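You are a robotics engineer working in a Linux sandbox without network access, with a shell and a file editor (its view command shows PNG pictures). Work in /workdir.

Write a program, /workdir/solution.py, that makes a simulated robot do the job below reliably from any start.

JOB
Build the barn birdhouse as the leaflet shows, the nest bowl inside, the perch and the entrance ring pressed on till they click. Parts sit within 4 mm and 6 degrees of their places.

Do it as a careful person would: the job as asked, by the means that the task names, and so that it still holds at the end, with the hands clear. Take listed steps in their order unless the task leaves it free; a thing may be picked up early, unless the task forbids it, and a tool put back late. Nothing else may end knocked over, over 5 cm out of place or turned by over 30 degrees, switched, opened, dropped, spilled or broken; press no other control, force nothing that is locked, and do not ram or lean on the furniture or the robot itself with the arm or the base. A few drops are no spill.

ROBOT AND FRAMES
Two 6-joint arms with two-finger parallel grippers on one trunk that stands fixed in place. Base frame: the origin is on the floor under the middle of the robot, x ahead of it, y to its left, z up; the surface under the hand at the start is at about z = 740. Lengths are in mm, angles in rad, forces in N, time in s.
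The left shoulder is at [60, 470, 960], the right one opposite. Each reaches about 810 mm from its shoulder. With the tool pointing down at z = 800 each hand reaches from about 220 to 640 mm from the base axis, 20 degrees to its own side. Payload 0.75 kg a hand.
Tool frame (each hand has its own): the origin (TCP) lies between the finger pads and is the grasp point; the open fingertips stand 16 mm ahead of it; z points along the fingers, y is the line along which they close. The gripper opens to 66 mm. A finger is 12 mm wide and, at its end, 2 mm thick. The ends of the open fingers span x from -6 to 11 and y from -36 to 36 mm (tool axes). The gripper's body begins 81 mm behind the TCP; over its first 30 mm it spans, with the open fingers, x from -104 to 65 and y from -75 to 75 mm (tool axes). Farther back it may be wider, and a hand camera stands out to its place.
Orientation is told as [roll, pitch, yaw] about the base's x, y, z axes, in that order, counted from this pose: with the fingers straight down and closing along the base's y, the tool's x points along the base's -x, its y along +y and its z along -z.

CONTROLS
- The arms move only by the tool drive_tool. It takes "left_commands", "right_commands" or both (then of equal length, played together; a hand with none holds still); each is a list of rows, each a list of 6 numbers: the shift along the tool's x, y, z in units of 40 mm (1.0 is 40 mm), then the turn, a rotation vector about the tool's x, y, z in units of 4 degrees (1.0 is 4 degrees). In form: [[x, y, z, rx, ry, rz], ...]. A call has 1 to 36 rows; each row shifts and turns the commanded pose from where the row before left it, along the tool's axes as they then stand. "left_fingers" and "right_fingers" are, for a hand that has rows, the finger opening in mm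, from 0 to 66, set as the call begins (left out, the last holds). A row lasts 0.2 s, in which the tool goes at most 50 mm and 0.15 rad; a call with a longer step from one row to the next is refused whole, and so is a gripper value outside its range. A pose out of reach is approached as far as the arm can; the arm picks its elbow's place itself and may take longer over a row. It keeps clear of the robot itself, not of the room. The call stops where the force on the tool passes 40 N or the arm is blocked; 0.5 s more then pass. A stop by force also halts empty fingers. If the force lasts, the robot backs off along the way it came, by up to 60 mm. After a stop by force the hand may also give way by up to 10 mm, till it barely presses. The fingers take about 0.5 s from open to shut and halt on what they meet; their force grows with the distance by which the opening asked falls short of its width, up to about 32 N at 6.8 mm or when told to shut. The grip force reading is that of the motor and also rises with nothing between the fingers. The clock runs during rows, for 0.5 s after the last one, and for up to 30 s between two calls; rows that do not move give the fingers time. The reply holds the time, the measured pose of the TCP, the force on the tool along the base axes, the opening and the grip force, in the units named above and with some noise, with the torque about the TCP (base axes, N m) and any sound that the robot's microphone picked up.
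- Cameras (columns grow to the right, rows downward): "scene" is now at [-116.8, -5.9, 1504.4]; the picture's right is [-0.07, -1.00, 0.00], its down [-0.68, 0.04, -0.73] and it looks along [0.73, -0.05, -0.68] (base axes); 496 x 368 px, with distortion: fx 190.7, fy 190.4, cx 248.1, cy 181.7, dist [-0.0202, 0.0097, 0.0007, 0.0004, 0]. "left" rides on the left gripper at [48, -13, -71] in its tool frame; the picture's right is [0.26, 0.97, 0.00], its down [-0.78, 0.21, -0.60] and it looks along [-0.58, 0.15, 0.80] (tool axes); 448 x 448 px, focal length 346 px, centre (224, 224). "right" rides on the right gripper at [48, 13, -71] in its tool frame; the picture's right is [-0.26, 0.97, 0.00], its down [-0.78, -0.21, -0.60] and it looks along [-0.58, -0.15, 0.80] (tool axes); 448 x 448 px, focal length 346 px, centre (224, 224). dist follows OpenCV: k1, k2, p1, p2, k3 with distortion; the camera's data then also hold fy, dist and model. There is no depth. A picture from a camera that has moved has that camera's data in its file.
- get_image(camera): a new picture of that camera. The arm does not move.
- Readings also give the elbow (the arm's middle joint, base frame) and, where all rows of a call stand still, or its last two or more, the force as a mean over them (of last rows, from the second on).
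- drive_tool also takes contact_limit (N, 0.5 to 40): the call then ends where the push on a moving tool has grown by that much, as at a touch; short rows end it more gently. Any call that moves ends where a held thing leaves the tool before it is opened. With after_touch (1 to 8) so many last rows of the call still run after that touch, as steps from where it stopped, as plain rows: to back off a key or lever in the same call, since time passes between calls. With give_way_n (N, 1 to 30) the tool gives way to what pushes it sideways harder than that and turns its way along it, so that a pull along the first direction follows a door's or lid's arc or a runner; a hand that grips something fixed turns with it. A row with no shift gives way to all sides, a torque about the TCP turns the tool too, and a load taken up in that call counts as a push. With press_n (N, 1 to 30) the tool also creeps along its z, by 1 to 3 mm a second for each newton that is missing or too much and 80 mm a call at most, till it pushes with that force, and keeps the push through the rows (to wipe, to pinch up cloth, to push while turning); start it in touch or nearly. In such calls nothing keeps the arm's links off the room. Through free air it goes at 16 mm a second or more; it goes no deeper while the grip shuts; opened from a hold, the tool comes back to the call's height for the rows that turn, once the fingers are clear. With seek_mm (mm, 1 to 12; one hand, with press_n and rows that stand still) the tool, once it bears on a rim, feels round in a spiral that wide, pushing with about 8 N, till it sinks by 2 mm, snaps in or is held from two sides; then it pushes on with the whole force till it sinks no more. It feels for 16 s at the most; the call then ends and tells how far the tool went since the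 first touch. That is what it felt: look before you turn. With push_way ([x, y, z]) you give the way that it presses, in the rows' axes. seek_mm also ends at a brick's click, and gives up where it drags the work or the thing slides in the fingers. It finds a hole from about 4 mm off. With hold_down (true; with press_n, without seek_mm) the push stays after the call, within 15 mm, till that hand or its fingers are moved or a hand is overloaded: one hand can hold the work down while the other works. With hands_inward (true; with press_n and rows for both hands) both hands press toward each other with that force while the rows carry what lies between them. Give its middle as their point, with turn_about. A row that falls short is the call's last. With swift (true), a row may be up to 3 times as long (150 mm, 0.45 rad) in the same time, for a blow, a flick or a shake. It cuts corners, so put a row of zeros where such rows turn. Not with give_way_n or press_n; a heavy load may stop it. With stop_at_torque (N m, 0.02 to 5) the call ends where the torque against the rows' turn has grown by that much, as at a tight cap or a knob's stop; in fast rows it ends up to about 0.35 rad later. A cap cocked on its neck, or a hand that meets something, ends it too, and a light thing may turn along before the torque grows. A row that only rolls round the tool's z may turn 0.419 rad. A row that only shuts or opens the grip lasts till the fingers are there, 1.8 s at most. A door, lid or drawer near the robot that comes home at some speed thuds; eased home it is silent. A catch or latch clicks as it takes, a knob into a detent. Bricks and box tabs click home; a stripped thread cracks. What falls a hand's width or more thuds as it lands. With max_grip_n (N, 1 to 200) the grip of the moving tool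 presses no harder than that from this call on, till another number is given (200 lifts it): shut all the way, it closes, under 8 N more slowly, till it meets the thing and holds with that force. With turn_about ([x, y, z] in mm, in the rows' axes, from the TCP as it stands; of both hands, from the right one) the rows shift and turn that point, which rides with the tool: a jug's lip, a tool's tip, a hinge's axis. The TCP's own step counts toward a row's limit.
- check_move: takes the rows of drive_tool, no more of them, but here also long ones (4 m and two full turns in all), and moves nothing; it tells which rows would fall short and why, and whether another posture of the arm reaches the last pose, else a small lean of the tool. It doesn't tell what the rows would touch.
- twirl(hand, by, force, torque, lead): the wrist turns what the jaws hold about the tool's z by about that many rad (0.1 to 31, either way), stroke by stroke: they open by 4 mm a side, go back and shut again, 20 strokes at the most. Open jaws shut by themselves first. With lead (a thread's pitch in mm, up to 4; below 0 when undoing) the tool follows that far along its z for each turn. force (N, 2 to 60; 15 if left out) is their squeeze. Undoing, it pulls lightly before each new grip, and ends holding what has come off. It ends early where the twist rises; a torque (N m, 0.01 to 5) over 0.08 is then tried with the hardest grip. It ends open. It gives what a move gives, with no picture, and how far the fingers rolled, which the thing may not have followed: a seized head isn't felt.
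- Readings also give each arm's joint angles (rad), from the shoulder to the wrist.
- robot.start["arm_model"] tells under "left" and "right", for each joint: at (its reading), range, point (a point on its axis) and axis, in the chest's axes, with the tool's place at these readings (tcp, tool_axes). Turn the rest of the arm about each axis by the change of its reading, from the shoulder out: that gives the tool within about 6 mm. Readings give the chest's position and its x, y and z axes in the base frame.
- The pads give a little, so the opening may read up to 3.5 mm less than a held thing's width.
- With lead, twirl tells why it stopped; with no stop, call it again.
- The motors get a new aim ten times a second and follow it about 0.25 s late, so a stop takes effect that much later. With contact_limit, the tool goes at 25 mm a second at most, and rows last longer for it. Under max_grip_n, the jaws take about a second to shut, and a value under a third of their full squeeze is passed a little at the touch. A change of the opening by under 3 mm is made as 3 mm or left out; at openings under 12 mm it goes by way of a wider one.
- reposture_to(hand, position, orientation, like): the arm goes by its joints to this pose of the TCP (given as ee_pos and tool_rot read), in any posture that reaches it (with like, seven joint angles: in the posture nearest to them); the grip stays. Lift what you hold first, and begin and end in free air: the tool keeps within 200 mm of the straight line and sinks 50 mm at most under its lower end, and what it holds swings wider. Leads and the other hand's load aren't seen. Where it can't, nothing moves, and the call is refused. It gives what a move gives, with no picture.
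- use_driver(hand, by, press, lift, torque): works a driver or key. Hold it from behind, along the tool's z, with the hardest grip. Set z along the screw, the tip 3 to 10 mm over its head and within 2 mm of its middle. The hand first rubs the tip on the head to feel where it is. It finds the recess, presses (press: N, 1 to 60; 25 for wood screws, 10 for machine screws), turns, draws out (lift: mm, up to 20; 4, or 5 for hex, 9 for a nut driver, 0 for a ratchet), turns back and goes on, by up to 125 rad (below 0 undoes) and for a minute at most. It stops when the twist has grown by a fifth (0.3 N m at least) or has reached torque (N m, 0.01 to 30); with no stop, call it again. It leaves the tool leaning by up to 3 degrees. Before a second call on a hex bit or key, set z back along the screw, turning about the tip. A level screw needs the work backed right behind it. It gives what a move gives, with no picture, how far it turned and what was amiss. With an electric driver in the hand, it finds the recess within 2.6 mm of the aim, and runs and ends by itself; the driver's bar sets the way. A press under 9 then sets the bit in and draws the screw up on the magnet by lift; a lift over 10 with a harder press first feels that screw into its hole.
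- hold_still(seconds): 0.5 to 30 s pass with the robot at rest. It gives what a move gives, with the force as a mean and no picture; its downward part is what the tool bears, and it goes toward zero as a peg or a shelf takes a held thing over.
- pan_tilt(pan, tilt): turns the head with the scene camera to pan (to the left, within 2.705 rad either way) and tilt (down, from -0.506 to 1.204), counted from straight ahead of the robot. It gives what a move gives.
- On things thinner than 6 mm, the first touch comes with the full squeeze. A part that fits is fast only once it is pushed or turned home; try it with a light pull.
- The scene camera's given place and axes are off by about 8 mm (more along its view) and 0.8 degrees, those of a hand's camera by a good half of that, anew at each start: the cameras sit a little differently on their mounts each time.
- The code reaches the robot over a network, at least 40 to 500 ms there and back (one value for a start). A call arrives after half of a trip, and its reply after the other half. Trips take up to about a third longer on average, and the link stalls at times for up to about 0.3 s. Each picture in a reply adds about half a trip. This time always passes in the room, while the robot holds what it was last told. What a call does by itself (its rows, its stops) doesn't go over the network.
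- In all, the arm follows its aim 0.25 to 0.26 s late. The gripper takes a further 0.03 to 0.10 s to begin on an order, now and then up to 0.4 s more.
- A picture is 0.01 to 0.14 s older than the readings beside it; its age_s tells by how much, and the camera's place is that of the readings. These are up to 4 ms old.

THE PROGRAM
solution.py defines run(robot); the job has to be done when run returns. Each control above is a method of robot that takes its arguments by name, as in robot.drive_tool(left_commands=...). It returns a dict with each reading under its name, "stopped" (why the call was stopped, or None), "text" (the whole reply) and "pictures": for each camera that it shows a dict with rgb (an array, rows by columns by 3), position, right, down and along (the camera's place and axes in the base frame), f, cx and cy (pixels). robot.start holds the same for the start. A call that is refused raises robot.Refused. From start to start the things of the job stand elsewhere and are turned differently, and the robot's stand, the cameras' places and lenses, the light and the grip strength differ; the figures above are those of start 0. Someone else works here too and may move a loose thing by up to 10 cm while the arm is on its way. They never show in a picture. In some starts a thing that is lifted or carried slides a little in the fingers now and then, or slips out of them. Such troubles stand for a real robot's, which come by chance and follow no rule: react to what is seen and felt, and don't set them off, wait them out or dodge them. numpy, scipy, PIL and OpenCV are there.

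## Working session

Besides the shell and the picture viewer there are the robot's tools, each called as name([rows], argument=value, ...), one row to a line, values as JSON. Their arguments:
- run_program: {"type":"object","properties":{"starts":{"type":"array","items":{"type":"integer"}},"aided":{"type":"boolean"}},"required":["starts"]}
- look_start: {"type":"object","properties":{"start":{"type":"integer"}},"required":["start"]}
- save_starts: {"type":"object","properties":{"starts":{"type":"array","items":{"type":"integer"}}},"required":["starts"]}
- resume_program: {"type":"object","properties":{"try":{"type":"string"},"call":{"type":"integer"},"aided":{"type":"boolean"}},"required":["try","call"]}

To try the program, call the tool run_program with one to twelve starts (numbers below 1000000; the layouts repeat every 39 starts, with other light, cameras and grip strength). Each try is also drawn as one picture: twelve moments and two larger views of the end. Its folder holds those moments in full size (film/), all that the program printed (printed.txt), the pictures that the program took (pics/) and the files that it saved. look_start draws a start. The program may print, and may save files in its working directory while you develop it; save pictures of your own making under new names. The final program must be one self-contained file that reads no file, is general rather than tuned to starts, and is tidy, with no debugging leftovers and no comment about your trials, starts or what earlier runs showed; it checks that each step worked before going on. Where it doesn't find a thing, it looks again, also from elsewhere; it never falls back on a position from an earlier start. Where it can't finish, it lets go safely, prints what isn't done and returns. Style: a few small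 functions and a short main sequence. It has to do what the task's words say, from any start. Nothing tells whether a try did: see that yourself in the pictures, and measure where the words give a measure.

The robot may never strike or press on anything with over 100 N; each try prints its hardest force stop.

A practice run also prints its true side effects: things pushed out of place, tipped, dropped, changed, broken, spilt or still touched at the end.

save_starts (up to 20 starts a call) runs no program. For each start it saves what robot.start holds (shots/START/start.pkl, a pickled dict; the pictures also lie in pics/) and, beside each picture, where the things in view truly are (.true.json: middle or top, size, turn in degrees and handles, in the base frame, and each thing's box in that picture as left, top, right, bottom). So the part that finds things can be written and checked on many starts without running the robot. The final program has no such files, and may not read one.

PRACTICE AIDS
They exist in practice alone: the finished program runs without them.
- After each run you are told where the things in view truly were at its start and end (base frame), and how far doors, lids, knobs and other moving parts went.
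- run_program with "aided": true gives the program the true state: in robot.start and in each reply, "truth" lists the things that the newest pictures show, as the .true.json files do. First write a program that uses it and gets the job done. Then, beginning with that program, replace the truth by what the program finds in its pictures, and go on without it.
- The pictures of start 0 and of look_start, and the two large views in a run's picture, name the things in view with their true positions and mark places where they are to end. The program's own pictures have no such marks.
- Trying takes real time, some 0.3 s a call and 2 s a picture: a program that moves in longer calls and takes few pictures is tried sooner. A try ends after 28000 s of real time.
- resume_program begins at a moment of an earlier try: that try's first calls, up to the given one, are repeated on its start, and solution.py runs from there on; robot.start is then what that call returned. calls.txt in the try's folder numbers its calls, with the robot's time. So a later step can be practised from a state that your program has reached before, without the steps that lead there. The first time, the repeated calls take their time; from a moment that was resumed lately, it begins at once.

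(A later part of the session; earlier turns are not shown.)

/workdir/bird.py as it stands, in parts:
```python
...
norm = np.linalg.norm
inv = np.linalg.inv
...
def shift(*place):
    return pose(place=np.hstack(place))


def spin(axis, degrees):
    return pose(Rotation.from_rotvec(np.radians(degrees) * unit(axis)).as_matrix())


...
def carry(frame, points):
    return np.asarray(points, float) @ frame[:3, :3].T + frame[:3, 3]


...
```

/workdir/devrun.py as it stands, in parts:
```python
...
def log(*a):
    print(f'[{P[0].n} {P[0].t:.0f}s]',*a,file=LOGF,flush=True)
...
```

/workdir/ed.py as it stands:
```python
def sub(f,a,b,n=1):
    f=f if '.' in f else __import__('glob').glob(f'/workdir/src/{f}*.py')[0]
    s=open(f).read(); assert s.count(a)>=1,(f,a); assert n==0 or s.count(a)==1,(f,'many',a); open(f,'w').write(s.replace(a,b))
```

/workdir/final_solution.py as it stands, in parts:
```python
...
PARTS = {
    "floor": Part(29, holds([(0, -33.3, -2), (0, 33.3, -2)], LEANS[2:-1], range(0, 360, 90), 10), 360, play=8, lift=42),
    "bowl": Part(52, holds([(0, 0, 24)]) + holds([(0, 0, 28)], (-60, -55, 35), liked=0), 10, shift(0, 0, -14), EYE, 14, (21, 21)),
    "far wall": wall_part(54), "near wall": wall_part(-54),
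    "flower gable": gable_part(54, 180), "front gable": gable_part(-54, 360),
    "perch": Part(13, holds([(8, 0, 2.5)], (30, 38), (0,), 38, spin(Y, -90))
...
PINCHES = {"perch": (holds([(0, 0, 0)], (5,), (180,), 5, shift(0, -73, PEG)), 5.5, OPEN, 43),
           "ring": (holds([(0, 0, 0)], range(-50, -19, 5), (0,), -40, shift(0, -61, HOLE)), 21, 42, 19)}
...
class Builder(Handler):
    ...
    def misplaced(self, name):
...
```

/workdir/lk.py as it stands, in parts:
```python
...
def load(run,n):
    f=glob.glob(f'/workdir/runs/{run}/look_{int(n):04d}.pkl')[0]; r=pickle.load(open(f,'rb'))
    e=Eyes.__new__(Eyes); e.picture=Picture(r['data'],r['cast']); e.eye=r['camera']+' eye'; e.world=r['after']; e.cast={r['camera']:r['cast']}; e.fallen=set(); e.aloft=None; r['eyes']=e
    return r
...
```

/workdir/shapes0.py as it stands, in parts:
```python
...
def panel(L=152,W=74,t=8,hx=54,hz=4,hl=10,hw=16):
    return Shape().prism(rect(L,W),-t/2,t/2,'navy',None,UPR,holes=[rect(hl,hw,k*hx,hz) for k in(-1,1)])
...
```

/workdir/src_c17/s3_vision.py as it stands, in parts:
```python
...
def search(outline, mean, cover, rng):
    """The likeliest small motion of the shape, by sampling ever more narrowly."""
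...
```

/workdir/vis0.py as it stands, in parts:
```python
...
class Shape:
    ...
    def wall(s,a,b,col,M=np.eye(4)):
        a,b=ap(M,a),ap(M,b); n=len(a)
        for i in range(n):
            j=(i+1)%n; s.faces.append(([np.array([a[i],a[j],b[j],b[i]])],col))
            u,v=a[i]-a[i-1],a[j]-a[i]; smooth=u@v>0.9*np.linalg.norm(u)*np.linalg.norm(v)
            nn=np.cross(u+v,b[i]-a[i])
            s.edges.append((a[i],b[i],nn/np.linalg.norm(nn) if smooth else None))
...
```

```bash
cd /workdir && sed -n '2120,2470p' final_solution.py
```

```text
        if self.builder.post(other, point, 200, wish, ignore=[self.name]):
            self.cameras.insert(0, other)
        self.sight()
        self.hover(shift(0, aside * 2, 6), 1.6)

    def hampered(self):
        """Whether the part has slid so far in the fingers that the hand can't bring it home."""
        slid = norm(carry(inv(self.builder.move.grasp) @ self.world.pose(self.hand, self.name), PAD) - PAD)
        joints = backward(self.hand, self.tool(shift(0, 0, -self.part.depth)))
        clear = Room(self.world, self.hand, [self.name]).clearance(joints, self.part.width)[0]
        return slid > 16 or slid > 4 and (clear < -1 or leeway(joints) < -.05)

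    def circling(self, radius, z):
        """A rubbing motion. On the roof it keeps across the ridge, as the gables would tilt along it."""
        angles, twist = np.linspace(0, 4 * np.pi, 20), radius / max(self.part.half.max(), 25)
        sizes = np.minimum(angles / np.pi, 1) * np.minimum(4 - angles / np.pi, 1)
        return [shift(radius * size * np.cos(angle), radius * size * np.sin(angle) * (self.name not in ROOF), z)
                @ spin(Z, np.degrees(twist * size * np.sin(angle * 1.5)) * .7) for angle, size in zip(angles, sizes)]

    def hook(self):
        """Tilts one edge into the mouth, draws it against the rim and swings the part on. False if there is no room."""
        (sides, stations), options = HOOKS[self.name], []
        rows = np.vstack([np.linspace(first, second, 4, False) for first, second in zip(stations, stations[1:])])
        room = Room(self.world, self.hand, SHAPES)
        for side in sides:
            edge = side * (self.part.half @ np.abs(side[:2]))
            motions = [shift(side * mm + Z * z) @ about(edge, spin(np.cross(Z, side), tilt)) for mm, z, tilt in rows]
            joints = backward(self.hand, [self.tool(motion) for motion in motions])
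            options.append((min(leeway(joints).min() * 100 + 4, room.clearance(joints, 20).min() - 6), side[0], motions))
        value, _, motions = max(options)
        if value > 0:
            self.hover(motions[0], .8)
            self.slide(motions[1:])
        return value > 0

    def enter(self):
        """Gets the part's end into its mouth: by hooking it, by straight tries a little apart, and by feeling round."""
        for attempt, aim in enumerate(PECKS):
            self.sight()
            if not (self.name in HOOKS and (attempt % 2 == 0 or self.name == "ring") and self.hook()):
                self.hover(shift(aim, 1.8), .5)
                self.slide([shift(aim, z) for z in np.linspace(1, -3.5, 6)], short=True)
            for radius in (1.3, 2.3)[:attempt // 3 if self.name in (*GABLES, *ROOF, "perch") else attempt + 1]:
                if self.sunk() < 1.4:
                    self.slide(self.circling(radius, -3.5))
            if self.sunk() >= 1.4:
                return
            self.arm.glide(self.tool(shift(0, 0, 6)), 3)
            if "panel" in self.name and attempt and self.builder.splay() > 1.9:
                break
        raise Trouble(f"the {self.name} does not go in")

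    def seat(self):
        """Slides the part home, or as far as it goes before its snap."""
        depth = self.part.depth - 2 * (self.name in PINCHES)
        for radius, beyond in ((0, 1), (1, 2), (1.8, 4), (2.5, 6)):
            if self.sunk() > depth - (2.4 if self.name in ROOF else radius * .9 if self.name == "perch" else 1.6):
                return
            zs = np.linspace(min(self.reached()[2, 3], -3.5), -depth - beyond, 8)
            self.slide([shift(0, 0, z) for z in zs] + (self.circling(radius, zs[-1]) if radius else []))
            if self.sunk() < .5:
                break
        if self.sunk() < depth / 2:
            raise Trouble(f"the {self.name} sticks")

    def rock(self, way):
        """Presses in the rim that lies along a way, while the other hand squeezes the near one. Gives what is heard."""
        far, self.arm.heard = unit(way @ self.mouth()[:3, :3] * [1, 1, 0]), ""
        for push, tilt in ((3, 2), (5, 3), (0, 0)):
            if tilt == 0 or not SNAP.search(self.arm.heard):
                motion = shift(0, 0, -self.part.depth - push) @ about(-24 * far, spin(np.cross(Z, far), tilt))
                self.arm.glide(self.tool(motion), 3, free=False)
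        return self.arm.heard

    def straighten(self):
        """Draws a leaning roof back over the floor's middle by the part that sits on it."""
        for gain in (1, 1.5, 2):
            lean = (self.world.pose(self.name, "floor") - self.place)[1, 3]
            if abs(lean) < 1.5:
                return
            self.slide([shift(0, -lean * gain * share, -self.part.depth) for share in (.3, .6, 1)])

    def release(self):
        """Lets go of the part; of the loosely seated perch, before the arm eases off."""
        offset = to_twist(inv(self.place) @ self.world.pose(self.name, "floor"))
        self.world.put(self.name, "floor", self.place, spread(1.5, 1.5), offset * .7)
        self.builder.places[self.name] = self.place
        if self.name == "perch":
            self.arm.follow([self.arm.aim] * 2, self.part.opening, free=False)
        self.builder.let_go(self.hand, self.name)
        self.sight()


class Builder(Handler):
    """Works through the leaflet, taking up each part from the state that it is in."""

    def site(self):
        """Where the floor is, or is to go: near enough for both arms, the path toward the right one."""
        if "floor" in self.places:
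            return self.world.pose("floor")
        board = self.world.pose("board")
        return shift(carry(board, (-98, 12 - board[1, 3], 26)))

    def in_the_way(self, name):
        world, site = self.world, self.site()
        plot = inv([site @ shift(0, -10, 0)]), np.array([[80, 90, 100]])
        near = distances(carry(world.pose(name), HULLS[name]), plot).min()
        return near < 12 or near < 60 and mounting(world, name, site).ease < 2

    def misplaced(self, name):
        if name == "floor" or name in self.snapped:
            return False
        part, frame = PARTS[name], self.world.pose(name, "floor")
        middle = shift(SHAPES[name].boxes[0].mean(0))
        mm, degrees = min([gap(frame @ like @ middle, part.place @ middle) for like in part.alike], key=lambda miss: miss[1])
        if len(part.alike) > 4:
            degrees = np.degrees(np.arccos(np.clip(frame[:3, 2] @ part.place[:3, 2], -1, 1)))
        return (mm > 4.7 or degrees > 8) if name in PINCHES else (mm > 3.2 or degrees > 5)

    def at_the_brink(self, name):
        return carry(self.world.pose(name, "board"), HULLS[name])[:, 0].min() < -168

    def clear_of(self, hinders):
        """Moves one loose part that hinders aside. True if none does."""
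        for name in SMALL:
            if name in self.world.parent and name not in self.places and hinders(name):
                if not self.shift_aside(name, self.site()):
                    raise Trouble(f"the {name} is in the way")
                return False
        return True

    def racks(self, side):
        """The empty racks on one side of the board, or else all of them."""
        names = [name for name in RACKED if RACKED[name][1, 3] * side > 0]
        return [name for name in names if name in self.places] or names

    def drawn(self, side):
        """How far one side of the board has come from where it was."""
        return carry(self.world.pose("board"), Y * side * 220) - carry(self.world.home, Y * side * 220)

    def draw_nearer(self, name, mm):
        """Works toward drawing the board nearer on a part's side. False if it can come no nearer."""
        side = np.sign(self.world.pose(name, "board")[1, 3])
        helps = (self.world.parent[name] == "board" or -5 < self.behind(name) < 55) and norm(self.drawn(side)) < 70
        hold = helps and handle(self.world, self.racks(side), -X * mm)
        if hold and self.clear_of(self.at_the_brink):
            self.drag(*hold, -X * mm)
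        return bool(hold)

    def fetch(self, name):
        """Picks a part up, or first moves it or the board to where it is better taken."""
        toppled = name in TOPPLED and self.world.pose(name)[2, 2] < .9 or name in self.eyes.fallen & {*LEANT}
        if name in ("perch", "hat") and name not in self.oriented and not toppled:
            self.orient_hat() if name == "hat" else self.orient_perch()
            self.oriented.add(name)
        move = mounting(self.world, name, self.site())
        if name in LOOSE and move.ease < min(move.best, 1) and self.shift_aside(name, self.site()):
            return
        if toppled and move.ease <= 1:
            move = raising(self.world, name)
            lying = name == "beam" or name in RACKED and abs(self.world.pose(name)[2, 1]) > .85
            if move.ease < 0 and lying and (way := sliding(self.world, name)) is not None:
                return self.rake(name, way)
        if move.ease < (-.5 if name in LOOSE else 1.5) and self.draw_nearer(name, 50 if move.ease < -10 else 28):
            return
        if move.ease < 1 and self.behind(name) > 25:
            return self.rake(name, -X * min(self.behind(name) - 2, 70))
        if move.ease < -1.5:
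            raise Trouble(f"the {name} is out of reach")
        self.pick(name, move)

    def return_board(self):
        """Pushes the board back if it was drawn far."""
        for _ in range(4):
            side = max((1, -1), key=lambda side: norm(self.drawn(side)))
            way = -self.drawn(side) * [1, 1, 0]
            hold = norm(way) > 36 and handle(self.world, self.racks(side), way)
            if not hold:
                break
            self.drag(*hold, way)
        if norm(self.drawn(0)) > 45:
            raise Trouble("the board is not back in its place")

    def fit(self, name):
        if name == "floor":
            self.set_down(self.move.hand, name, self.site())
            self.places[name] = EYE
            return
        if "panel" in name and self.splay() > 1.6:
            self.square_up()
        fitting = Fitting(self, name)
        fitting.approach()
        if fitting.hampered():
            fitting.arm.glide(fitting.tool(shift(0, 0, 24)), 4)
            return self.regrip(fitting.hand, name)
        try:
            fitting.enter()
            fitting.seat()
            if name == "ring" and not any(self.clinch(name, OTHER[fitting.hand], fitting) for _ in range(2)):
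                raise Trouble("the ring did not click")
        except Trouble:
            fitting.arm.glide(fitting.tool(shift(0, 0, 24)), 4)
            raise
        if name in ROOF:
            fitting.straighten()
        fitting.release()
        if name == "beam" and self.splay() > 1.3:
            self.square_up()

    def advance(self, name):
        """Takes the next step with a part. True once it is in place."""
        world = self.world
        if any(arm.load for arm in self.arms.values()) and self.move.stands:
            self.put_aside(self.move)
            self.take_stock(self.move.stands[0][:3, 3])
        elif name not in world.parent:
            raise Lost(name)
        elif world.parent[name] in HANDS and self.move.part is PARTS[name]:
            self.fit(name)
        elif world.parent[name] in HANDS:
            self.pass_on(name, ease_at_place(world, name, self.site()))
        elif name not in self.places:
            if name != "floor" or self.clear_of(self.in_the_way):
                self.fetch(name)
        elif self.misplaced(name):
            del self.places[name]
        elif name in PINCHES and name not in self.snapped:
            self.arms["left"].park()
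            if not self.clinch(name, "right"):
                raise Trouble(f"the {name} did not click")
            world.put(name, "floor", self.places[name], spread(1, 1))
        else:
            return True
        return False

    def refind(self, name):
        """Looks for a lost part: in the fingers, where it last was, and then all over the board."""
        world, holder = self.world, self.world.parent.get(name)
        if holder in HANDS:
            if world.opening[holder] > 3 and self.regard(OTHER[holder], name):
                return
            with contextlib.suppress(Trouble):
                if world.opening[holder] > 3:
                    self.lower(holder, name, world.pose("board") @ self.source, look=False)
            with contextlib.suppress(Trouble):
                self.let_go(holder, name)
        if holder in (*HANDS, "floor") or name not in world.parent:
            self.eyes.fallen.add(name)
            self.dropped.add(name)
        if name == "floor":
            hand = self.nearer(world.pose(name)[:3, 3])
            with contextlib.suppress(Trouble):
                return self.locate_board(hand)
            self.overview([name])
            return self.locate_board(hand)
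        last = [world.pose(name)[:3, 3]] if name in world.parent else []
        world.forget(name)
        self.oriented.discard(name)
        place = self.places.pop(name, PARTS[name].place)
        if last and norm(last[0] - (self.site() @ place)[:3, 3]) < 40 and self.inspect(name, "floor", place):
            self.places[name] = place
        else:
            if "panel" in name and all(norm(point[:2] - self.site()[:2, 3]) < 140 for point in last):
                self.search_roof(name)
            self.sweep([name], [np.r_[point[:2], BOARD + 15] for point in last])
            if name in RACKED and name in world.parent and not self.regard(self.nearer(world.pose(name)[:3, 3]), name):
                world.forget(name)

    def take_stock(self, point):
        """Makes sure of the loose parts round a point."""
        for name in SMALL:
            if name not in [*self.places, *self.missing(SMALL)] and norm(self.world.pose(name)[:3, 3] - point) < 200:
                if not self.close_up(name, -Z):
                    self.refind(name)
        self.sweep(SMALL, [point])

    def recover(self, name, trouble, afresh):
        """Finds what is lost, or starts afresh with a held part that makes no headway: a fallen ring may be the wrong way round."""
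        if isinstance(trouble, Lost):
            self.refind(trouble.name)
        elif afresh and self.world.parent.get(name) in HANDS and self.move.part is PARTS[name]:
            self.oriented.discard(name)
            if name == "ring" and name in self.dropped and not self.move.stands:
                return self.turn_over(name, self.site())
            self.regrip(self.move.hand, name)
            if name in LOOSE:
                self.take_stock(self.site()[:3, 3])
        elif afresh and not any(arm.load for arm in self.arms.values()):
            self.park()

    def mount(self, name):
        troubles = 0
        for _ in range(40):
            try:
                if self.advance(name):
                    return
            except Trouble as trouble:
                print(f"{name}: {trouble}")
                troubles += 1
                if troubles > 7:
                    raise
                with contextlib.suppress(Trouble):
                    self.recover(name, trouble, troubles % 2 == 0)
        raise Trouble(f"the {name} does not get to its place")

    def review(self):
        """Looks the house over from both sides. Gives the parts that are not in place."""
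        seen = {"floor", "bowl"}
        for hand in HANDS:
            self.arms[OTHER[hand]].park()
            point = carry(self.world.pose("floor"), (0, 0, 110))
            if self.watch(hand, point, 260, unit(point - SHOULDER[hand]), ignore=self.places):
                for name in self.places:
                    self.world.slacken(name)
                seen |= {name for name in self.places if name != "bowl" and self.eyes.measure(name, far=name not in seen)}
        return [name for name in PARTS if name not in self.places or self.misplaced(name)]

    def retire(self):
        """Puts back what a hand still holds, and the board, and takes both hands away."""
        regardless = contextlib.suppress(Trouble, self.robot.Refused)
        for hand, arm in self.arms.items():
            with regardless:
                if arm.load:
                    arm.glide(shift(0, 0, 30) @ arm.tool())
                    self.set_down(hand, arm.load, self.world.pose("board") @ self.source)
            with regardless:
                if arm.load:
                    self.let_go(hand, arm.load)
        with regardless:
            if self.world.home is not None:
                self.return_board()
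        for arm in self.arms.values():
            with regardless:
                arm.park()



def run(robot):
    builder = Builder(robot)
    try:
        builder.survey()
        for name in PARTS:
            builder.mount(name)
        builder.return_board()
        undone = builder.review()
    except (Trouble, robot.Refused) as trouble:
        print("Stopped:", trouble)
        undone = [name for name in PARTS if name not in builder.places]
    builder.retire()
    print("Not in place: " + ", ".join(undone) if undone else "The birdhouse is built.")
```

```bash
cd /workdir && cat > t63.py <<'E'
import sys,glob,cv2,numpy as np,re
run=sys.argv[1]; rows=[]
for side in ('right','left'):
    ims=[]
    for d in sorted(glob.glob(f'runs/{run}_start*')):
        fs=sorted(glob.glob(d+f'/pics/*_{side}.png'),key=lambda f:int(re.search(r'(\d+)_'+side,f)[1]))
        im=cv2.imread(fs[-1]); 
        import json; j=json.load(open(fs[-1][:-3]+'json'))
        if j['down'][2]>0: im=np.ascontiguousarray(im[::-1,::-1])
        cv2.putText(im,d.split('start')[1],(5,22),0,.8,(0,255,255),2); ims.append(im)
    while len(ims)%4: ims.append(np.zeros_like(ims[0]))
    cv2.imwrite(f'v/end_{side}.png',np.vstack([np.hstack(ims[i:i+4]) for i in range(0,len(ims),4)]))
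E
python t63.py 059; ls v/end_*
```

```text
v/end_left.png
v/end_right.png
```

View /workdir/v/end_right.png

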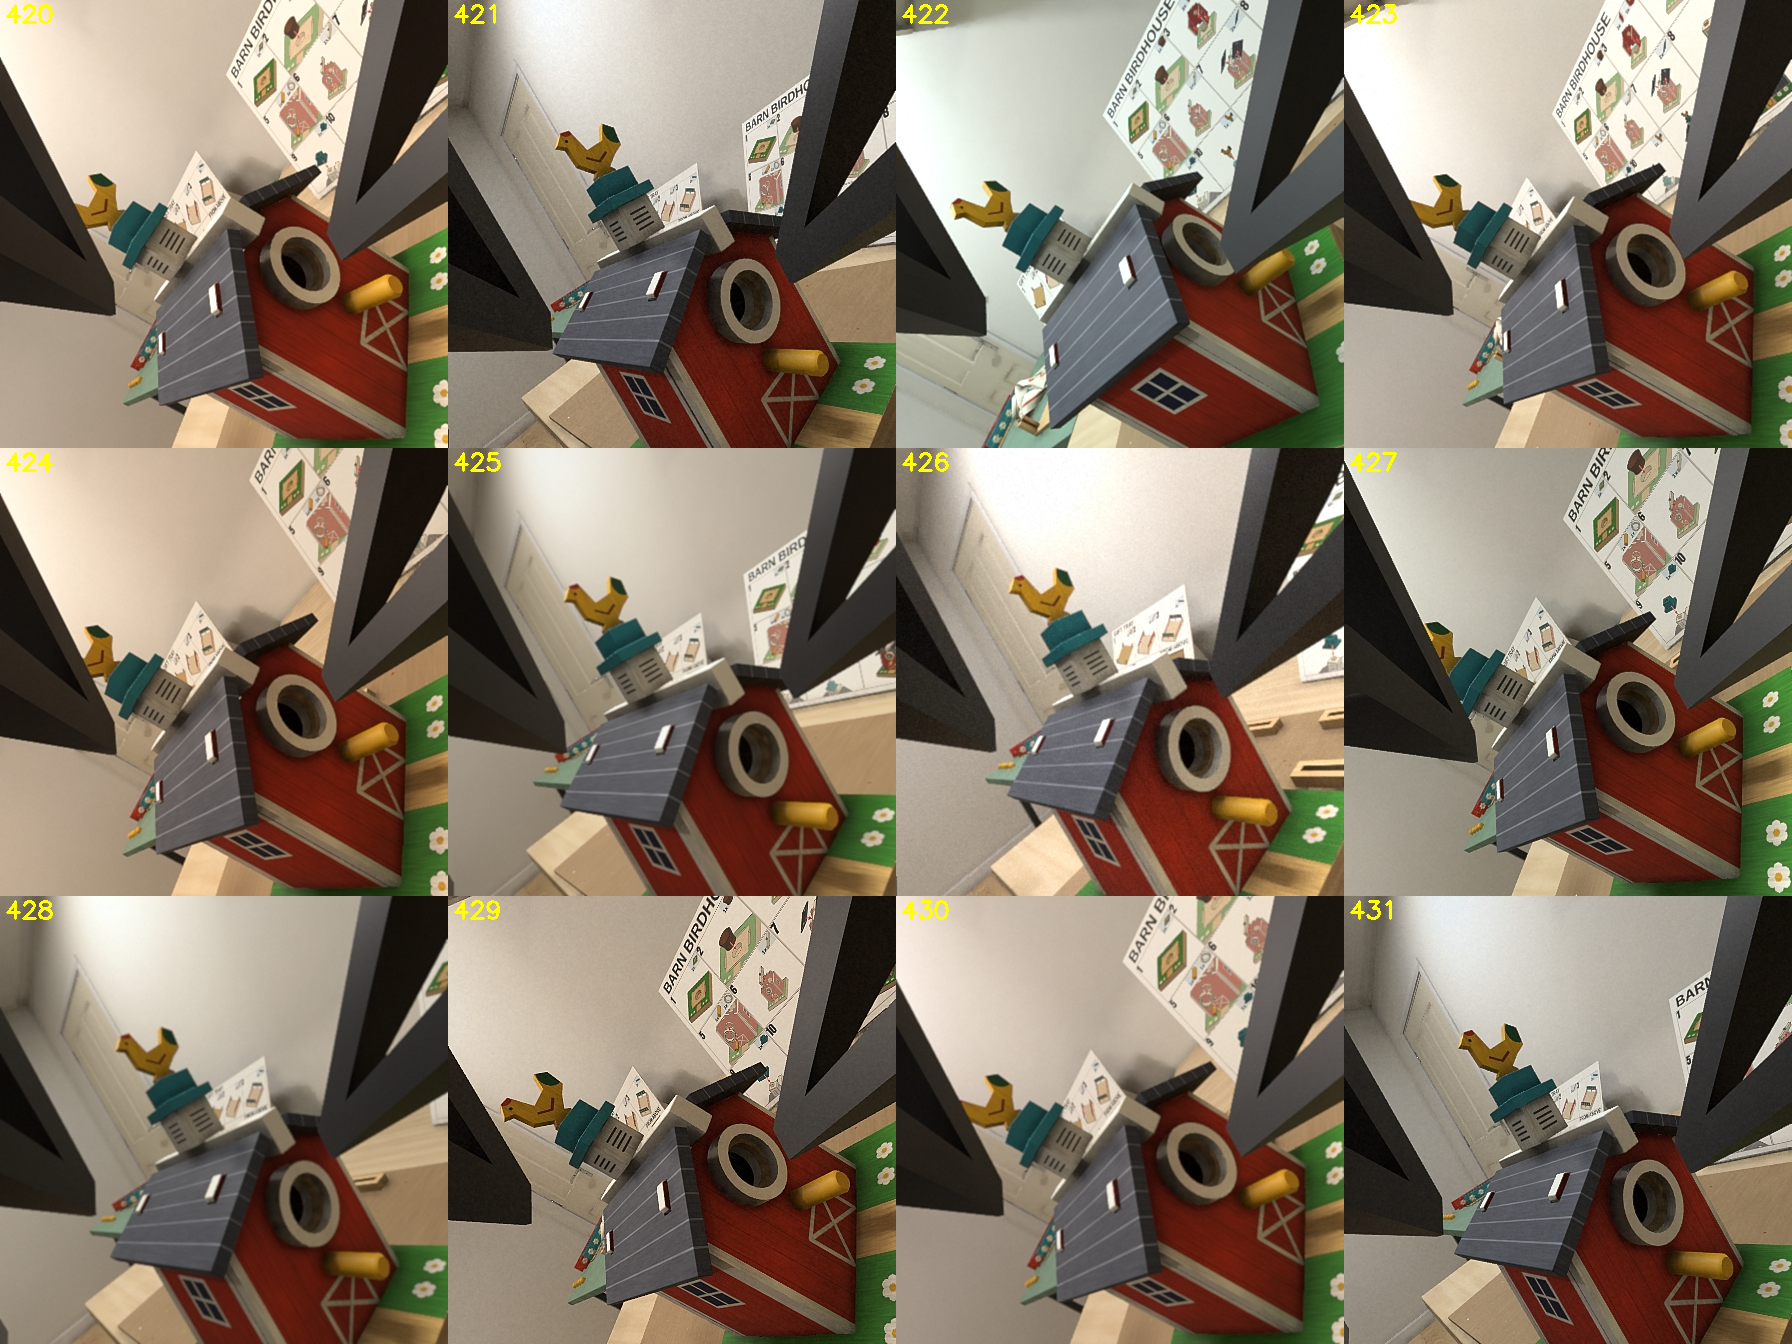

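```bash
cd /workdir && cat > t64.py <<'E'
import numpy as np, bird
from bird import *
# floor, front, flower, panel(-x), wall(-x), panel(+x), beam, cupola, hat, vane : x y z yaw
D={420:"356 4 759 0;356 -45 833 0;356 68 833 0;313 14 890 -180;302 14 817 -90;399 13 890 0;356 13 910 0;356 13 936 -90;357 13 958 179;358 13 984 0",
421:"386 4 759 2;388 -44 833 2;384 68 833 2;343 12 890 -178;332 12 817 -88;429 16 890 2;386 15 910 -178;386 16 936 2;385 15 958 -178;387 15 984 2",
422:"452 8 759 0;452 -41 833 0;452 72 833 0;409 18 890 -180;398 18 817 -90;495 18 890 0;452 19 910 -180;452 19 936 0;452 19 958 180;454 19 984 0",
423:"355 5 759 0;355 -44 833 1;354 69 833 1;312 15 890 -179;301 14 817 -89;398 15 890 1;355 17 910 -179;355 17 936 -89;356 17 958 -179;357 17 984 1",
424:"352 4 759 0;351 -45 833 0;352 68 833 0;308 14 890 180;297 14 817 -90;395 13 890 0;352 15 910 0;352 15 936 -180;352 15 958 -180;353 16 984 0",
425:"389 10 759 2;390 -39 833 2;386 73 833 2;345 18 890 -178;334 18 817 -88;431 21 890 2;388 19 910 2;388 19 936 -178;388 19 958 2;389 19 984 3",
426:"389 1 759 0;389 -48 833 0;389 65 833 0;346 11 890 180;335 11 817 -90;432 11 890 0;389 10 910 180;389 9 936 91;389 9 958 -179;390 9 984 1",
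427:"352 5 759 1;353 -44 833 1;351 69 833 1;309 14 890 -179;298 14 817 -89;395 15 890 1;352 13 910 1;352 13 936 92;352 13 958 3;354 13 984 4",
428:"387 10 759 3;390 -38 833 3;383 74 833 3;343 17 890 -177;332 17 817 -87;429 22 890 3;387 20 910 3;387 21 936 -176;387 21 958 -176;389 21 984 4",
429:"353 6 759 0;354 -42 833 0;353 70 833 1;310 16 890 -180;299 16 817 -90;396 17 890 0;353 15 910 1;353 16 936 1;354 15 958 -179;355 15 984 1",
430:"356 1 759 0;356 -48 833 0;356 65 833 0;313 11 890 180;302 11 817 -90;400 10 890 0;356 11 910 -180;356 12 936 90;357 12 958 -180;358 12 984 1",
431:"389 8 759 2;391 -41 833 2;387 72 833 2;346 16 890 -178;335 16 817 -88;432 19 890 2;389 18 910 2;389 18 936 93;389 19 958 -177;390 19 984 4"}
names="front flower panel- wall- panel+ beam cupola hat vane".split(); R=[];A=[]
for s,t in D.items():
    a=np.array([r.split() for r in t.split(';')],float); F=inv(shift(a[0,:3])@spin(Z,a[0,3]))
    R.append(carry(F,a[1:,:3])); A.append((a[1:,3]-a[0,3]+45)%90-45)
R=np.array(R);A=np.array(A);M=np.median(R,0)
for i,n in enumerate(names):
    nominal=M[i].copy()
    if i>1: nominal[1]=10
    print(n,M[i].round(1),'worst mm',norm(R[:,i]-nominal,axis=1).max().round(1),'deg',abs(A[:,i]).max())
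E
python t64.py; grep -n "def review" -A14 src/sa_build.py; grep -h -i "review\|unseen" runs/05[78]_start*/log.txt | cut -c1-160 | head -30; sed -n 1,80p devrun.py
```

```text
front [  0. -49.  74.] worst mm 1.4 deg 1.0
flower [ 0. 64. 74.] worst mm 1.2 deg 1.0
panel- [-43.  10. 131.] worst mm 1.0 deg 1.0
wall- [-54.  10.  58.] worst mm 1.0 deg 1.0
panel+ [ 43.    9.7 131. ] worst mm 1.4 deg 1.0
beam [  0.  10. 151.] worst mm 2.0 deg 1.0
cupola [  0.   10.5 177. ] worst mm 2.0 deg 1.0
hat [  0.3  11.  199. ] worst mm 2.1 deg 2.0
vane [  2.   10.9 225. ] worst mm 2.2 deg 3.0
685:    def review(self):
686-        """Looks the house over from both sides. Gives the parts that are not in place."""
687-        seen = {"floor", "bowl"}
688-        for hand in HANDS:
689-            self.arms[OTHER[hand]].park()
690-            point = carry(self.world.pose("floor"), (0, 0, 110))
691-            if self.watch(hand, point, 260, unit(point - SHOULDER[hand]), ignore=self.places):
692-                for name in self.places:
693-                    self.world.slacken(name)
694-                seen |= {name for name in self.places if name != "bowl" and self.eyes.measure(name, far=name not in seen)}
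695-        log('review', seen)
696-        return [name for name in PARTS if name not in self.places or self.misplaced(name)]
697-
698-    def retire(self):
699-        """Puts back what a hand still holds, and the board, and takes both hands away."""
[785 1501s] review {'first panel', 'floor', 'hat', 'bowl', 'beam', 'flower gable', 'second panel', 'cupola', 'near wall', 'ring', 'front gable', 'perch', 'vane'
[734 1464s] review {'beam', 'bowl', 'flower gable', 'hat', 'second panel', 'first panel', 'perch', 'floor', 'vane', 'cupola', 'ring', 'near wall', 'front gable'
[608 1153s] review {'cupola', 'hat', 'floor', 'near wall', 'front gable', 'flower gable', 'beam', 'vane', 'bowl', 'second panel', 'first panel', 'ring', 'perch'
[759 1417s] review {'floor', 'ring', 'flower gable', 'bowl', 'near wall', 'vane', 'hat', 'first panel', 'perch', 'beam', 'second panel', 'cupola', 'front gable'
[625 1249s] review {'bowl', 'floor', 'perch', 'front gable', 'first panel', 'near wall', 'second panel', 'vane', 'ring', 'cupola', 'flower gable', 'beam', 'hat'
[637 1472s] review {'near wall', 'floor', 'front gable', 'first panel', 'hat', 'vane', 'bowl', 'ring', 'cupola', 'flower gable', 'perch', 'beam', 'second panel'
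[780 1606s] review {'ring', 'cupola', 'hat', 'near wall', 'floor', 'front gable', 'second panel', 'vane', 'flower gable', 'bowl', 'perch', 'beam', 'first panel'
[604 1277s] review {'hat', 'flower gable', 'perch', 'near wall', 'vane', 'floor', 'beam', 'bowl', 'second panel', 'ring', 'cupola', 'front gable', 'first panel'
[699 1548s] review {'near wall', 'hat', 'ring', 'perch', 'second panel', 'floor', 'front gable', 'flower gable', 'cupola', 'first panel', 'beam', 'bowl', 'vane'
[873 1657s] review {'front gable', 'first panel', 'vane', 'second panel', 'perch', 'beam', 'floor', 'ring', 'flower gable', 'hat', 'near wall', 'bowl', 'cupola'
[918 1763s] review {'floor', 'hat', 'front gable', 'flower gable', 'ring', 'vane', 'perch', 'beam', 'second panel', 'cupola', 'near wall', 'first panel', 'bowl'
[680 1374s] review {'flower gable', 'floor', 'front gable', 'cupola', 'bowl', 'hat', 'ring', 'beam', 'perch', 'second panel', 'vane', 'first panel', 'near wall'
[723 1485s] review {'flower gable', 'ring', 'front gable', 'beam', 'floor', 'near wall', 'hat', 'second panel', 'perch', 'bowl', 'vane', 'first panel', 'cupola'
[620 1368s] review {'beam', 'first panel', 'hat', 'bowl', 'near wall', 'front gable', 'vane', 'cupola', 'second panel', 'ring', 'perch', 'flower gable', 'floor'
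[700 1673s] review {'first panel', 'second panel', 'cupola', 'perch', 'near wall', 'beam', 'front gable', 'hat', 'vane', 'ring', 'bowl', 'floor', 'flower gable'
[715 1746s] review {'beam', 'ring', 'floor', 'front gable', 'second panel', 'hat', 'cupola', 'vane', 'near wall', 'bowl', 'flower gable', 'perch', 'first panel'
[641 1571s] review {'perch', 'floor', 'second panel', 'near wall', 'first panel', 'flower gable', 'ring', 'front gable', 'cupola', 'beam', 'hat', 'vane', 'bowl'
[654 1359s] review {'bowl', 'beam', 'first panel', 'ring', 'second panel', 'flower gable', 'near wall', 'vane', 'floor', 'cupola', 'perch', 'front gable', 'hat'
[643 1288s] review {'perch', 'beam', 'first panel', 'ring', 'near wall', 'vane', 'hat', 'flower gable', 'floor', 'cupola', 'second panel', 'bowl', 'front gable'
[753 1460s] review {'bowl', 'front gable', 'cupola', 'vane', 'second panel', 'perch', 'hat', 'flower gable', 'floor', 'beam', 'near wall', 'ring', 'first panel'
[659 1314s] review {'cupola', 'near wall', 'vane', 'beam', 'floor', 'bowl', 'ring', 'front gable', 'first panel', 'hat', 'second panel', 'perch', 'flower gable'
[677 1340s] review {'bowl', 'second panel', 'beam', 'perch', 'hat', 'cupola', 'floor', 'front gable', 'flower gable', 'vane', 'near wall', 'first panel', 'ring'
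[800 1492s] review {'near wall', 'bowl', 'ring', 'vane', 'front gable', 'flower gable', 'beam', 'second panel', 'hat', 'first panel', 'floor', 'perch', 'cupola'
[680 1357s] review {'flower gable', 'bowl', 'floor', 'near wall', 'first panel', 'second panel', 'perch', 'ring', 'cupola', 'beam', 'hat', 'front gable', 'vane'
"""dev wrapper: logging, overlays, checkpoints"""
import sys,os,pickle,time,copy,traceback
sys.path.insert(0,'/workdir')
import bird, cv2; cv2.setNumThreads(1)
from bird import *
del run
np.set_printoptions(precision=2,suppress=True,linewidth=190)
class Proxy:
    def __init__(s,robot,n=0): s._r=robot; s.n=n; s.start=robot.start; s.Refused=robot.Refused; s.t=0; s.last=None
    def __getattr__(s,k):
        f=getattr(s._r,k)
        def call(**kw):
            s.n+=1; r=f(**kw); s.t=r.get('time',s.t); s.last=r
            if r.get('stopped') or r.get('heard') or 'out of reach' in r.get('text',''): log('  !!',k,r.get('stopped'),r.get('heard'),r['text'][:260].replace('\n',' | '))
            if k!='get_image':
                h='left' if 'left_commands' in kw or kw.get('hand')=='left' else 'right'
                print(s.n,f'{s.t:.1f}',k,h,len(kw.get(h+'_commands',[])),np.round(r[h+'_ee_pos'],1),'F',np.round(r[h+'_ft_force'],0),'w',r[h+'_gripper_width'],'q',np.round(backward(h,read_pose(r,h)),3).tolist(),file=CALLF,flush=True)
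            return r
        return call
P=[None]; SH=[0]
def log(*a):
    print(f'[{P[0].n} {P[0].t:.0f}s]',*a,file=LOGF,flush=True)
bird.log=log
def snap(world):
    w=copy.copy(world); w.state=world.state.copy(); w.cover=world.cover.astype(np.float64).copy()
    for k in ('parent','base','read','opening'): setattr(w,k,dict(getattr(world,k)))
    w.blocked=list(getattr(world,"blocked",[]))
    return w
_take=Eyes.take
def take(s,camera):
    _take(s,camera); SH[0]=P[0].n
    s.rec=dict(n=P[0].n,data=P[0].last['pictures'][camera],camera=camera,cast=s.cast[camera].copy(),before=snap(s.world),fits=[],truth=P[0].last.get('truth'),mount=s.mount)
    dump(s)
def dump(s):
    s.rec['after']=snap(s.world); pickle.dump(s.rec,open(f'look_{s.rec["n"]:04d}.pkl','wb'))
Eyes.take=take
_measure=Eyes.measure
def measure(s,name,*a,**k):
    s.last=None; p0=s.world.pose(name,s.eye) if name in s.world.parent else None
    ok=_measure(s,name,*a,**k); f=s.last
    if f is not None:
        g=gap(p0,f.frame)
        log(f'    {s.eye[0]} {name}: {"ok" if ok else "NO"} q{f.quality:.2f} f{f.fill:.2f} n{f.count} s{f.surprise:.1f} d{g[0]:.1f}/{g[1]:.1f}'+(f' x{-s.scale}' if s.scale else ''))
        s.rec['fits'].append((name,f.frame,ok,f.quality)); dump(s)
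    return ok
Eyes.measure=measure
_spot=Eyes.spot
def spot(s,name,*a,**k):
    t=time.time(); ok=_spot(s,name,*a,**k)
    if ok:
        F=s.world.pose(name); log(f'    {s.eye[0]} spot {name}: {F[:3,3].round(0)} yaw {np.degrees(np.arctan2(F[1,0],F[0,0])):.0f} ({time.time()-t:.1f}s)')
        s.rec['fits'].append((name,s.world.pose(name,s.eye),ok,0)); dump(s)
    return ok
Eyes.spot=spot
def checkpoint(b,tag=''):
    r=b.robot; b.robot=b.eyes.robot=None
    for a in b.arms.values(): a.robot=None
    pickle.dump(b,open(f'ck_{r.n:04d}.pkl','wb')); attach(b,r); log('== checkpoint',tag)
def attach(b,r):
    b.robot=b.eyes.robot=r
    for a in b.arms.values(): a.robot=r
def begin(robot,n=0):
    global LOGF,CALLF
    CALLF=open('moves.txt','w'); LOGF=open('log.txt','w'); P[0]=Proxy(robot,n); return P[0]
def resume(robot,folder,n):
    r=begin(robot,n); b=pickle.load(open(f'/workdir/runs/{folder}/ck_{n:04d}.pkl','rb')); attach(b,r)
    for a in b.arms.values():
        if not hasattr(a,'sag'): a.sag=a.lags.mean(0); a.drag=DRAG; a.unladen=a.sag
    if not hasattr(b,"dropped"): b.dropped=set()
    if not hasattr(b,"strayed"): b.strayed=set()
    if hasattr(b,"move") and not hasattr(b.move,"stands"): b.move.stands=[]
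    if not hasattr(b.world,"blocked"): b.world.blocked=[]
    if not hasattr(b.world,"home"): b.world.home=b.home
    if not hasattr(b,'places'): b.places={'floor':EYE,**{n:b.world.base[n] for n in b.world.known() if b.world.parent[n]=='floor'}}
    return b

def whole(robot,folder=None,n=0,upto=None,before=None):
    if folder: b=resume(robot,folder,n)
    else: b=Builder(begin(robot))
    try:
```

```bash
cd /workdir && cat > t65.py <<'E'
import glob,re,collections,bird
c=collections.defaultdict(list); n=0
for f in sorted(glob.glob('runs/0[3-9]*_start*/log.txt')):
    for l in open(f):
        if '] review {' in l:
            n+=1
            for p in set(bird.PARTS)-eval(l.split('review ')[1]): c[p].append(f.split('/')[1])
print(n,{k:(len(v),v[-6:]) for k,v in c.items()})
E
python t65.py; grep -h "ALL DONE" runs/0[3-9]*/printed.txt | sort | uniq -c; sed -n 80,120p devrun.py; sed -n '1594,1766p' final_solution.py
```

```text
115 {'far wall': (115, ['058_start414', '058_start415', '058_start416', '058_start417', '058_start418', '058_start419'])}
    115 ALL DONE []
    try:
        if before: before(b)
        if not folder: b.survey(); checkpoint(b,'survey')
        for name in PARTS:
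            if name in b.places and (name not in PINCHES or name in b.snapped): continue
            b.mount(name); checkpoint(b,name)
            if name==upto: print('UPTO',name); return
        b.return_board()
        print('ALL DONE',b.review())
    except Exception as e: log(traceback.format_exc()); print('FAILED',repr(e))
    try: b.retire()
    except Exception as e: log(traceback.format_exc()); print('RETIRE FAILED',repr(e))

def dropping(robot,sets):
    """dev: lets parts fall somewhere on their first carry, once each"""
    rng=np.random.default_rng(int(abs(robot.start['pictures']['left']['rgb'].astype(int).sum()))); todo=set(sets[rng.integers(len(sets))])
    follow=Arm.follow
    def follow2(s,rows,fingers=None,free=True):
        if s.load in todo and free and len(rows)>8:
            name=s.load; todo.discard(name); k=int(rng.uniform(.15,.95)**2*len(rows))+1
            follow(s,rows[:k]); s.grip(PARTS[name].width+5); s.grip(0)
            log('DROPPED',name,k,len(rows),s.tool()[:3,3]); raise Lost(name)
        return follow(s,rows,fingers,free)
    Arm.follow=follow2; print('drops',todo)

def revived(folder,n,name,lost=True):
    """dev: 'before' hook that brings a checkpointed builder to the moment n at which name was dropped"""
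    import glob
    def before(b):
        b.move=mounting(b.world,name,b.site()); b.source=b.world.pose(name,'board')
        f=[f for f in sorted(glob.glob(f'/workdir/runs/{folder}/look_*.pkl')) if int(f[-8:-4])<=n][-1]
        b.world.__dict__.update(pickle.load(open(f,'rb'))['after'].__dict__); b.robot.n=n
        for h,a in b.arms.items():
            s=b.robot.start
            a.note(b.robot.reposture_to(hand=h,position=list(s[h+'_ee_pos']),orientation=list(s[h+'_tool_rot']))); a.command=read_pose(s,h); a.aim=a.joints()
            if b.world.parent.get(name)==h: a.load,a.unladen=name,a.sag
        if lost:
            with contextlib.suppress(Trouble): b.refind(name)
    return before
# ---------------------------------------------------------------- finding the parts

SMALL = ("beam", "bowl", "hat", "ring", "cupola", "perch")
SWEEPS = [(-60, -290), (-60, 290), (-80, 150), (-80, -100), (110, -90), (110, 60), (90, 330), (-150, 380),
          (-150, -380), (60, -380), (170, 250)]


class Scout:
    """Moves the hand cameras about to calibrate the arms and to find things."""

    def __init__(self, robot):
        self.robot, self.world, self.oriented = robot, World(), set()
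        self.arms = {hand: Arm(robot, self.world, hand) for hand in HANDS}
        self.eyes = Eyes(robot, self.world)

    def post(self, hand, point, distance, wish, unlike=(), ignore=()):
        """Turns a hand's camera on a point. False where the arm can't get a view."""
        for joints in itertools.islice(vantages(self.world, hand, point, distance, wish, unlike, ignore), 3):
            with contextlib.suppress(Trouble):
                self.arms[hand].travel(joints, OPEN)
                return True
        return False

    def watch(self, hand, *view, **options):
        if self.post(hand, *view, **options):
            self.eyes.take(hand)
            return True
        return False

    def nearer(self, point):
        """The hand on a point's side, or else the empty one; the other arm is parked."""
        hand = min(HANDS, key=lambda hand: (bool(self.arms[hand].load), norm(point - SHOULDER[hand])))
        self.arms[OTHER[hand]].park()
        return hand

    def park(self):
        """Parks both arms; one that is shut in by the other goes last."""
        with contextlib.suppress(Trouble):
            self.arms["left"].park()
        self.arms["right"].park()
        self.arms["left"].park()

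    def overview(self, names):
        """Finds large things with the head's camera."""
        self.park()
        for pan, tilt in ((0, .9), (-.25, .8), (.25, 1)):
            self.robot.pan_tilt(pan=pan, tilt=tilt)
            self.eyes.take("scene")
            if all(self.eyes.spot(name) for name in names):
                return
        raise Trouble(f"the {' or the '.join(names)} is not in sight")

    def calibrate(self, hand):
        """Views the floor from unlike postures, which tells the arm's errors."""
        used = []
        self.arms[OTHER[hand]].park()
        for distance in (300, 250, 280, 230, 250):
            if self.watch(hand, self.world.pose("floor")[:3, 3], distance, -Z * .4, used):
                used.append(self.world.joints(hand))
                if self.eyes.measure("floor", far=False) or self.eyes.spot("floor"):
                    self.eyes.measure_all([name for name in self.world.known() if name != "floor"])
                    for name in self.missing(SMALL) * (len(used) > 2):
                        self.eyes.spot(name)

    def missing(self, names):
        return [name for name in names if name not in self.world.parent]

    def update(self):
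        """Measures all that the last picture shows; a loose part that isn't at its place is looked for on it."""
        world, seen = self.world, self.eyes.measure_all(self.world.known())
        for name in SMALL:
            if name not in seen and world.parent.get(name) == "board" and self.eyes.in_view(name) and self.eyes.spot(name):
                self.oriented.discard(name)

    def sweep(self, names, first=()):
        """Looks over the board place by place, then from the head, then closer at what was glimpsed, till these are found."""
        glimpsed, tried, board = [], [], self.world.pose("board")
        for point in [*first, *carry(board, level(SWEEPS, 15))]:
            if self.missing(names) and self.watch(self.nearer(point), point, 290, -Z, ignore=SHAPES):
                self.update()
                for name in [name for name in self.missing(names) if not self.eyes.spot(name)]:
                    glimpsed += self.eyes.glimpses(name)
        if self.missing(names):
            self.park()
            self.eyes.take("scene")
            glimpsed[:0] = [glimpse for name in self.missing(names) for glimpse in self.eyes.glimpses(name)]
        glimpsed.sort(key=lambda glimpse: (np.abs(carry(inv(board), glimpse[1])[:2]) > [170, 400]).any())
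        while glimpsed and len(tried) < 14:
            name, point = glimpsed.pop(0)
            again = sum(norm(point - other) < 40 for other in tried)
            if self.missing([name]) and again < 3:
                tried.append(point)
                hand, size = self.nearer(point), np.ptp(HULLS[name], axis=0).max()
                wish = -Z + (0, unit(point - SHOULDER[hand]), X * .6)[again]
                if self.watch(hand, point, 160 + size, wish) and not self.eyes.spot(name):
                    glimpsed += self.eyes.glimpses(name)

    def search_roof(self, name):
        """Looks for a fallen panel on top of the house."""
        self.eyes.aloft = name
        for hand in HANDS:
            if self.missing([name]) and self.watch(self.nearer(SHOULDER[hand]), carry(self.world.pose("floor"), Z * 140), 270, -Z):
                self.eyes.spot(name)
        self.eyes.aloft = None

    def regard(self, hand, name):
        """Measures a fallen plate, or a part that the other hand holds, face on. True if it is seen."""
        for side in (1, -1, .3):
            frame = self.world.pose(name) @ shift(SHAPES[name].boxes[0].mean(0))
            facing = frame[:3, 1] * np.sign(frame[:3, 1] @ (unit(frame[:3, 3] - SHOULDER[hand]) - Z))
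            if self.watch(hand, frame[:3, 3], 220, facing * side - Z * .6, ignore=[name]):
                self.world.slacken(name, 2)
                if self.eyes.measure(name):
                    if "panel" in name and self.world.parent[name] not in HANDS:
                        self.eyes.orient_panel(name)
                    return True
                if self.world.parent[name] not in HANDS:
                    self.eyes.spot(name)
        return False

    def inspect(self, name, parent, frame):
        """Looks for a thing at a given seat, from one side after another. True if it is there."""
        point = carry(self.world.pose(parent) @ frame, SHAPES[name].boxes[0].mean(0))
        for wish in (X - Z, Y - Z, -Y - Z):
            self.world.put(name, parent, frame, spread(1.5, 1.5))
            if self.watch(self.nearer(point), point, 230, wish * .6, ignore=[name]) and self.eyes.measure(name):
                return True
        self.world.forget(name)
        return False

    def close_up(self, name, wish):
        """Measures a loose part from near by. Gives how far the camera is toward its z, 0 if it isn't seen there."""
        point = self.world.pose(name)[:3, 3]
        if self.watch(self.nearer(point), point, 150, wish * 2, ignore=[name]):
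            if (self.eyes.measure(name) or self.eyes.spot(name)) and norm(self.world.pose(name)[:3, 3] - point) < 20:
                return unit(self.world.pose(self.eyes.eye, name)[:3, 3])[2]
        return 0

    def orient_hat(self):
        """Tells which way the hat's slot runs, by its dark."""
        for wish in (0, X * .4, Y * .4, 0):
            if self.close_up("hat", wish - Z) > .45:
                along, across = [self.eyes.brightness("hat", level(np.outer([-5, 5], way), 23.5)) for way in np.eye(2)]
                if abs(along - across) > .5:
                    return self.eyes.rest("hat", self.world.pose("hat") @ (EYE if along < across else CROSSWISE), 1, 2)
        raise Lost("hat")

    def orient_perch(self):
        """Tells which end of the perch has the dark socket."""
        axis, socket = self.world.pose("perch")[:3, 2], np.zeros(3)
        for wish in (axis - Z * .6, -axis - Z * .6, axis - Z, -axis - Z):
            toward = self.close_up("perch", wish)
            if abs(toward) > .45:
                inner, rim = np.array([[self.eyes.brightness("perch", level(circle(radius), z))
                                        for z in np.linspace(15, 21, 13) * np.sign(toward)] for radius in (2.4, 3.9)])
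                socket += ((rim - inner).max() - .26) * np.sign(toward) * self.world.pose("perch")[:3, 2]
            if norm(socket) > .4:
                break
        if not socket.any():
            raise Lost("perch")
        frame = self.world.pose("perch")
        self.eyes.rest("perch", frame @ (EYE if socket @ frame[:3, 2] < 0 else spin(X, 180)), 1, 2)

    def survey(self):
        self.overview(["board", "floor"])
        for name, frame in RACKED.items():
            self.world.put(name, "board", frame, spread(.8, 1))
        for hand in HANDS:
            self.calibrate(hand)
        self.sweep(SMALL)
        self.world.home = self.world.pose("board")
```

```bash
cd /workdir && cat src/sb_main.py && python - <<'E'
from ed import sub
sub('sa','''        """Looks the house over from both sides. Gives the parts that are not in place."""
        seen = {"floor", "bowl"}
''','''        """Looks the house over from both sides. Gives the parts, but for those it hides, that are not seen in place."""
        seen = {"floor", "bowl", "far wall"}
''')
sub('sa','''if name not in self.places or self.misplaced(name)]''','''if name not in seen or self.misplaced(name)]''')
sub('sb','''undone = [name for name in PARTS if name not in builder.places]''','''undone = [name for name in PARTS if name not in (builder.snapped if name in PINCHES else builder.places)]''')
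s=open('final.py').read()
s=s.replace("src=re.sub(r'(\\S)\\n\\n(def run\\()'","src=re.sub(r'(\\S)\\n\\n+(def run\\()'").replace("src=re.sub(r'(\\S)\\n\\n(# -{20,})'","src=re.sub(r'(\\S)\\n\\n+(# -{20,})'")
open('final.py','w').write(s)
E
cp final_solution.py final_059.py; python build.py && python final.py && diff final_059.py final_solution.py; cp wrapper.py solution.py
```

```text
def run(robot):
    builder = Builder(robot)
    try:
        builder.survey()
        for name in PARTS:
            builder.mount(name)
        builder.return_board()
        undone = builder.review()
    except (Trouble, robot.Refused) as trouble:
        print("Stopped:", trouble)
        undone = [name for name in PARTS if name not in builder.places]
    builder.retire()
    print("Not in place: " + ", ".join(undone) if undone else "The birdhouse is built.")
2468 lines; longest 135
2426,2427c2426,2427
<         """Looks the house over from both sides. Gives the parts that are not in place."""
<         seen = {"floor", "bowl"}
---
>         """Looks the house over from both sides. Gives the parts, but for those it hides, that are not seen in place."""
>         seen = {"floor", "bowl", "far wall"}
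2435c2435
<         return [name for name in PARTS if name not in self.places or self.misplaced(name)]
---
>         return [name for name in PARTS if name not in seen or self.misplaced(name)]
2456d2455
< 
2467c2466
<         undone = [name for name in PARTS if name not in builder.places]
---
>         undone = [name for name in PARTS if name not in (builder.snapped if name in PINCHES else builder.places)]
```

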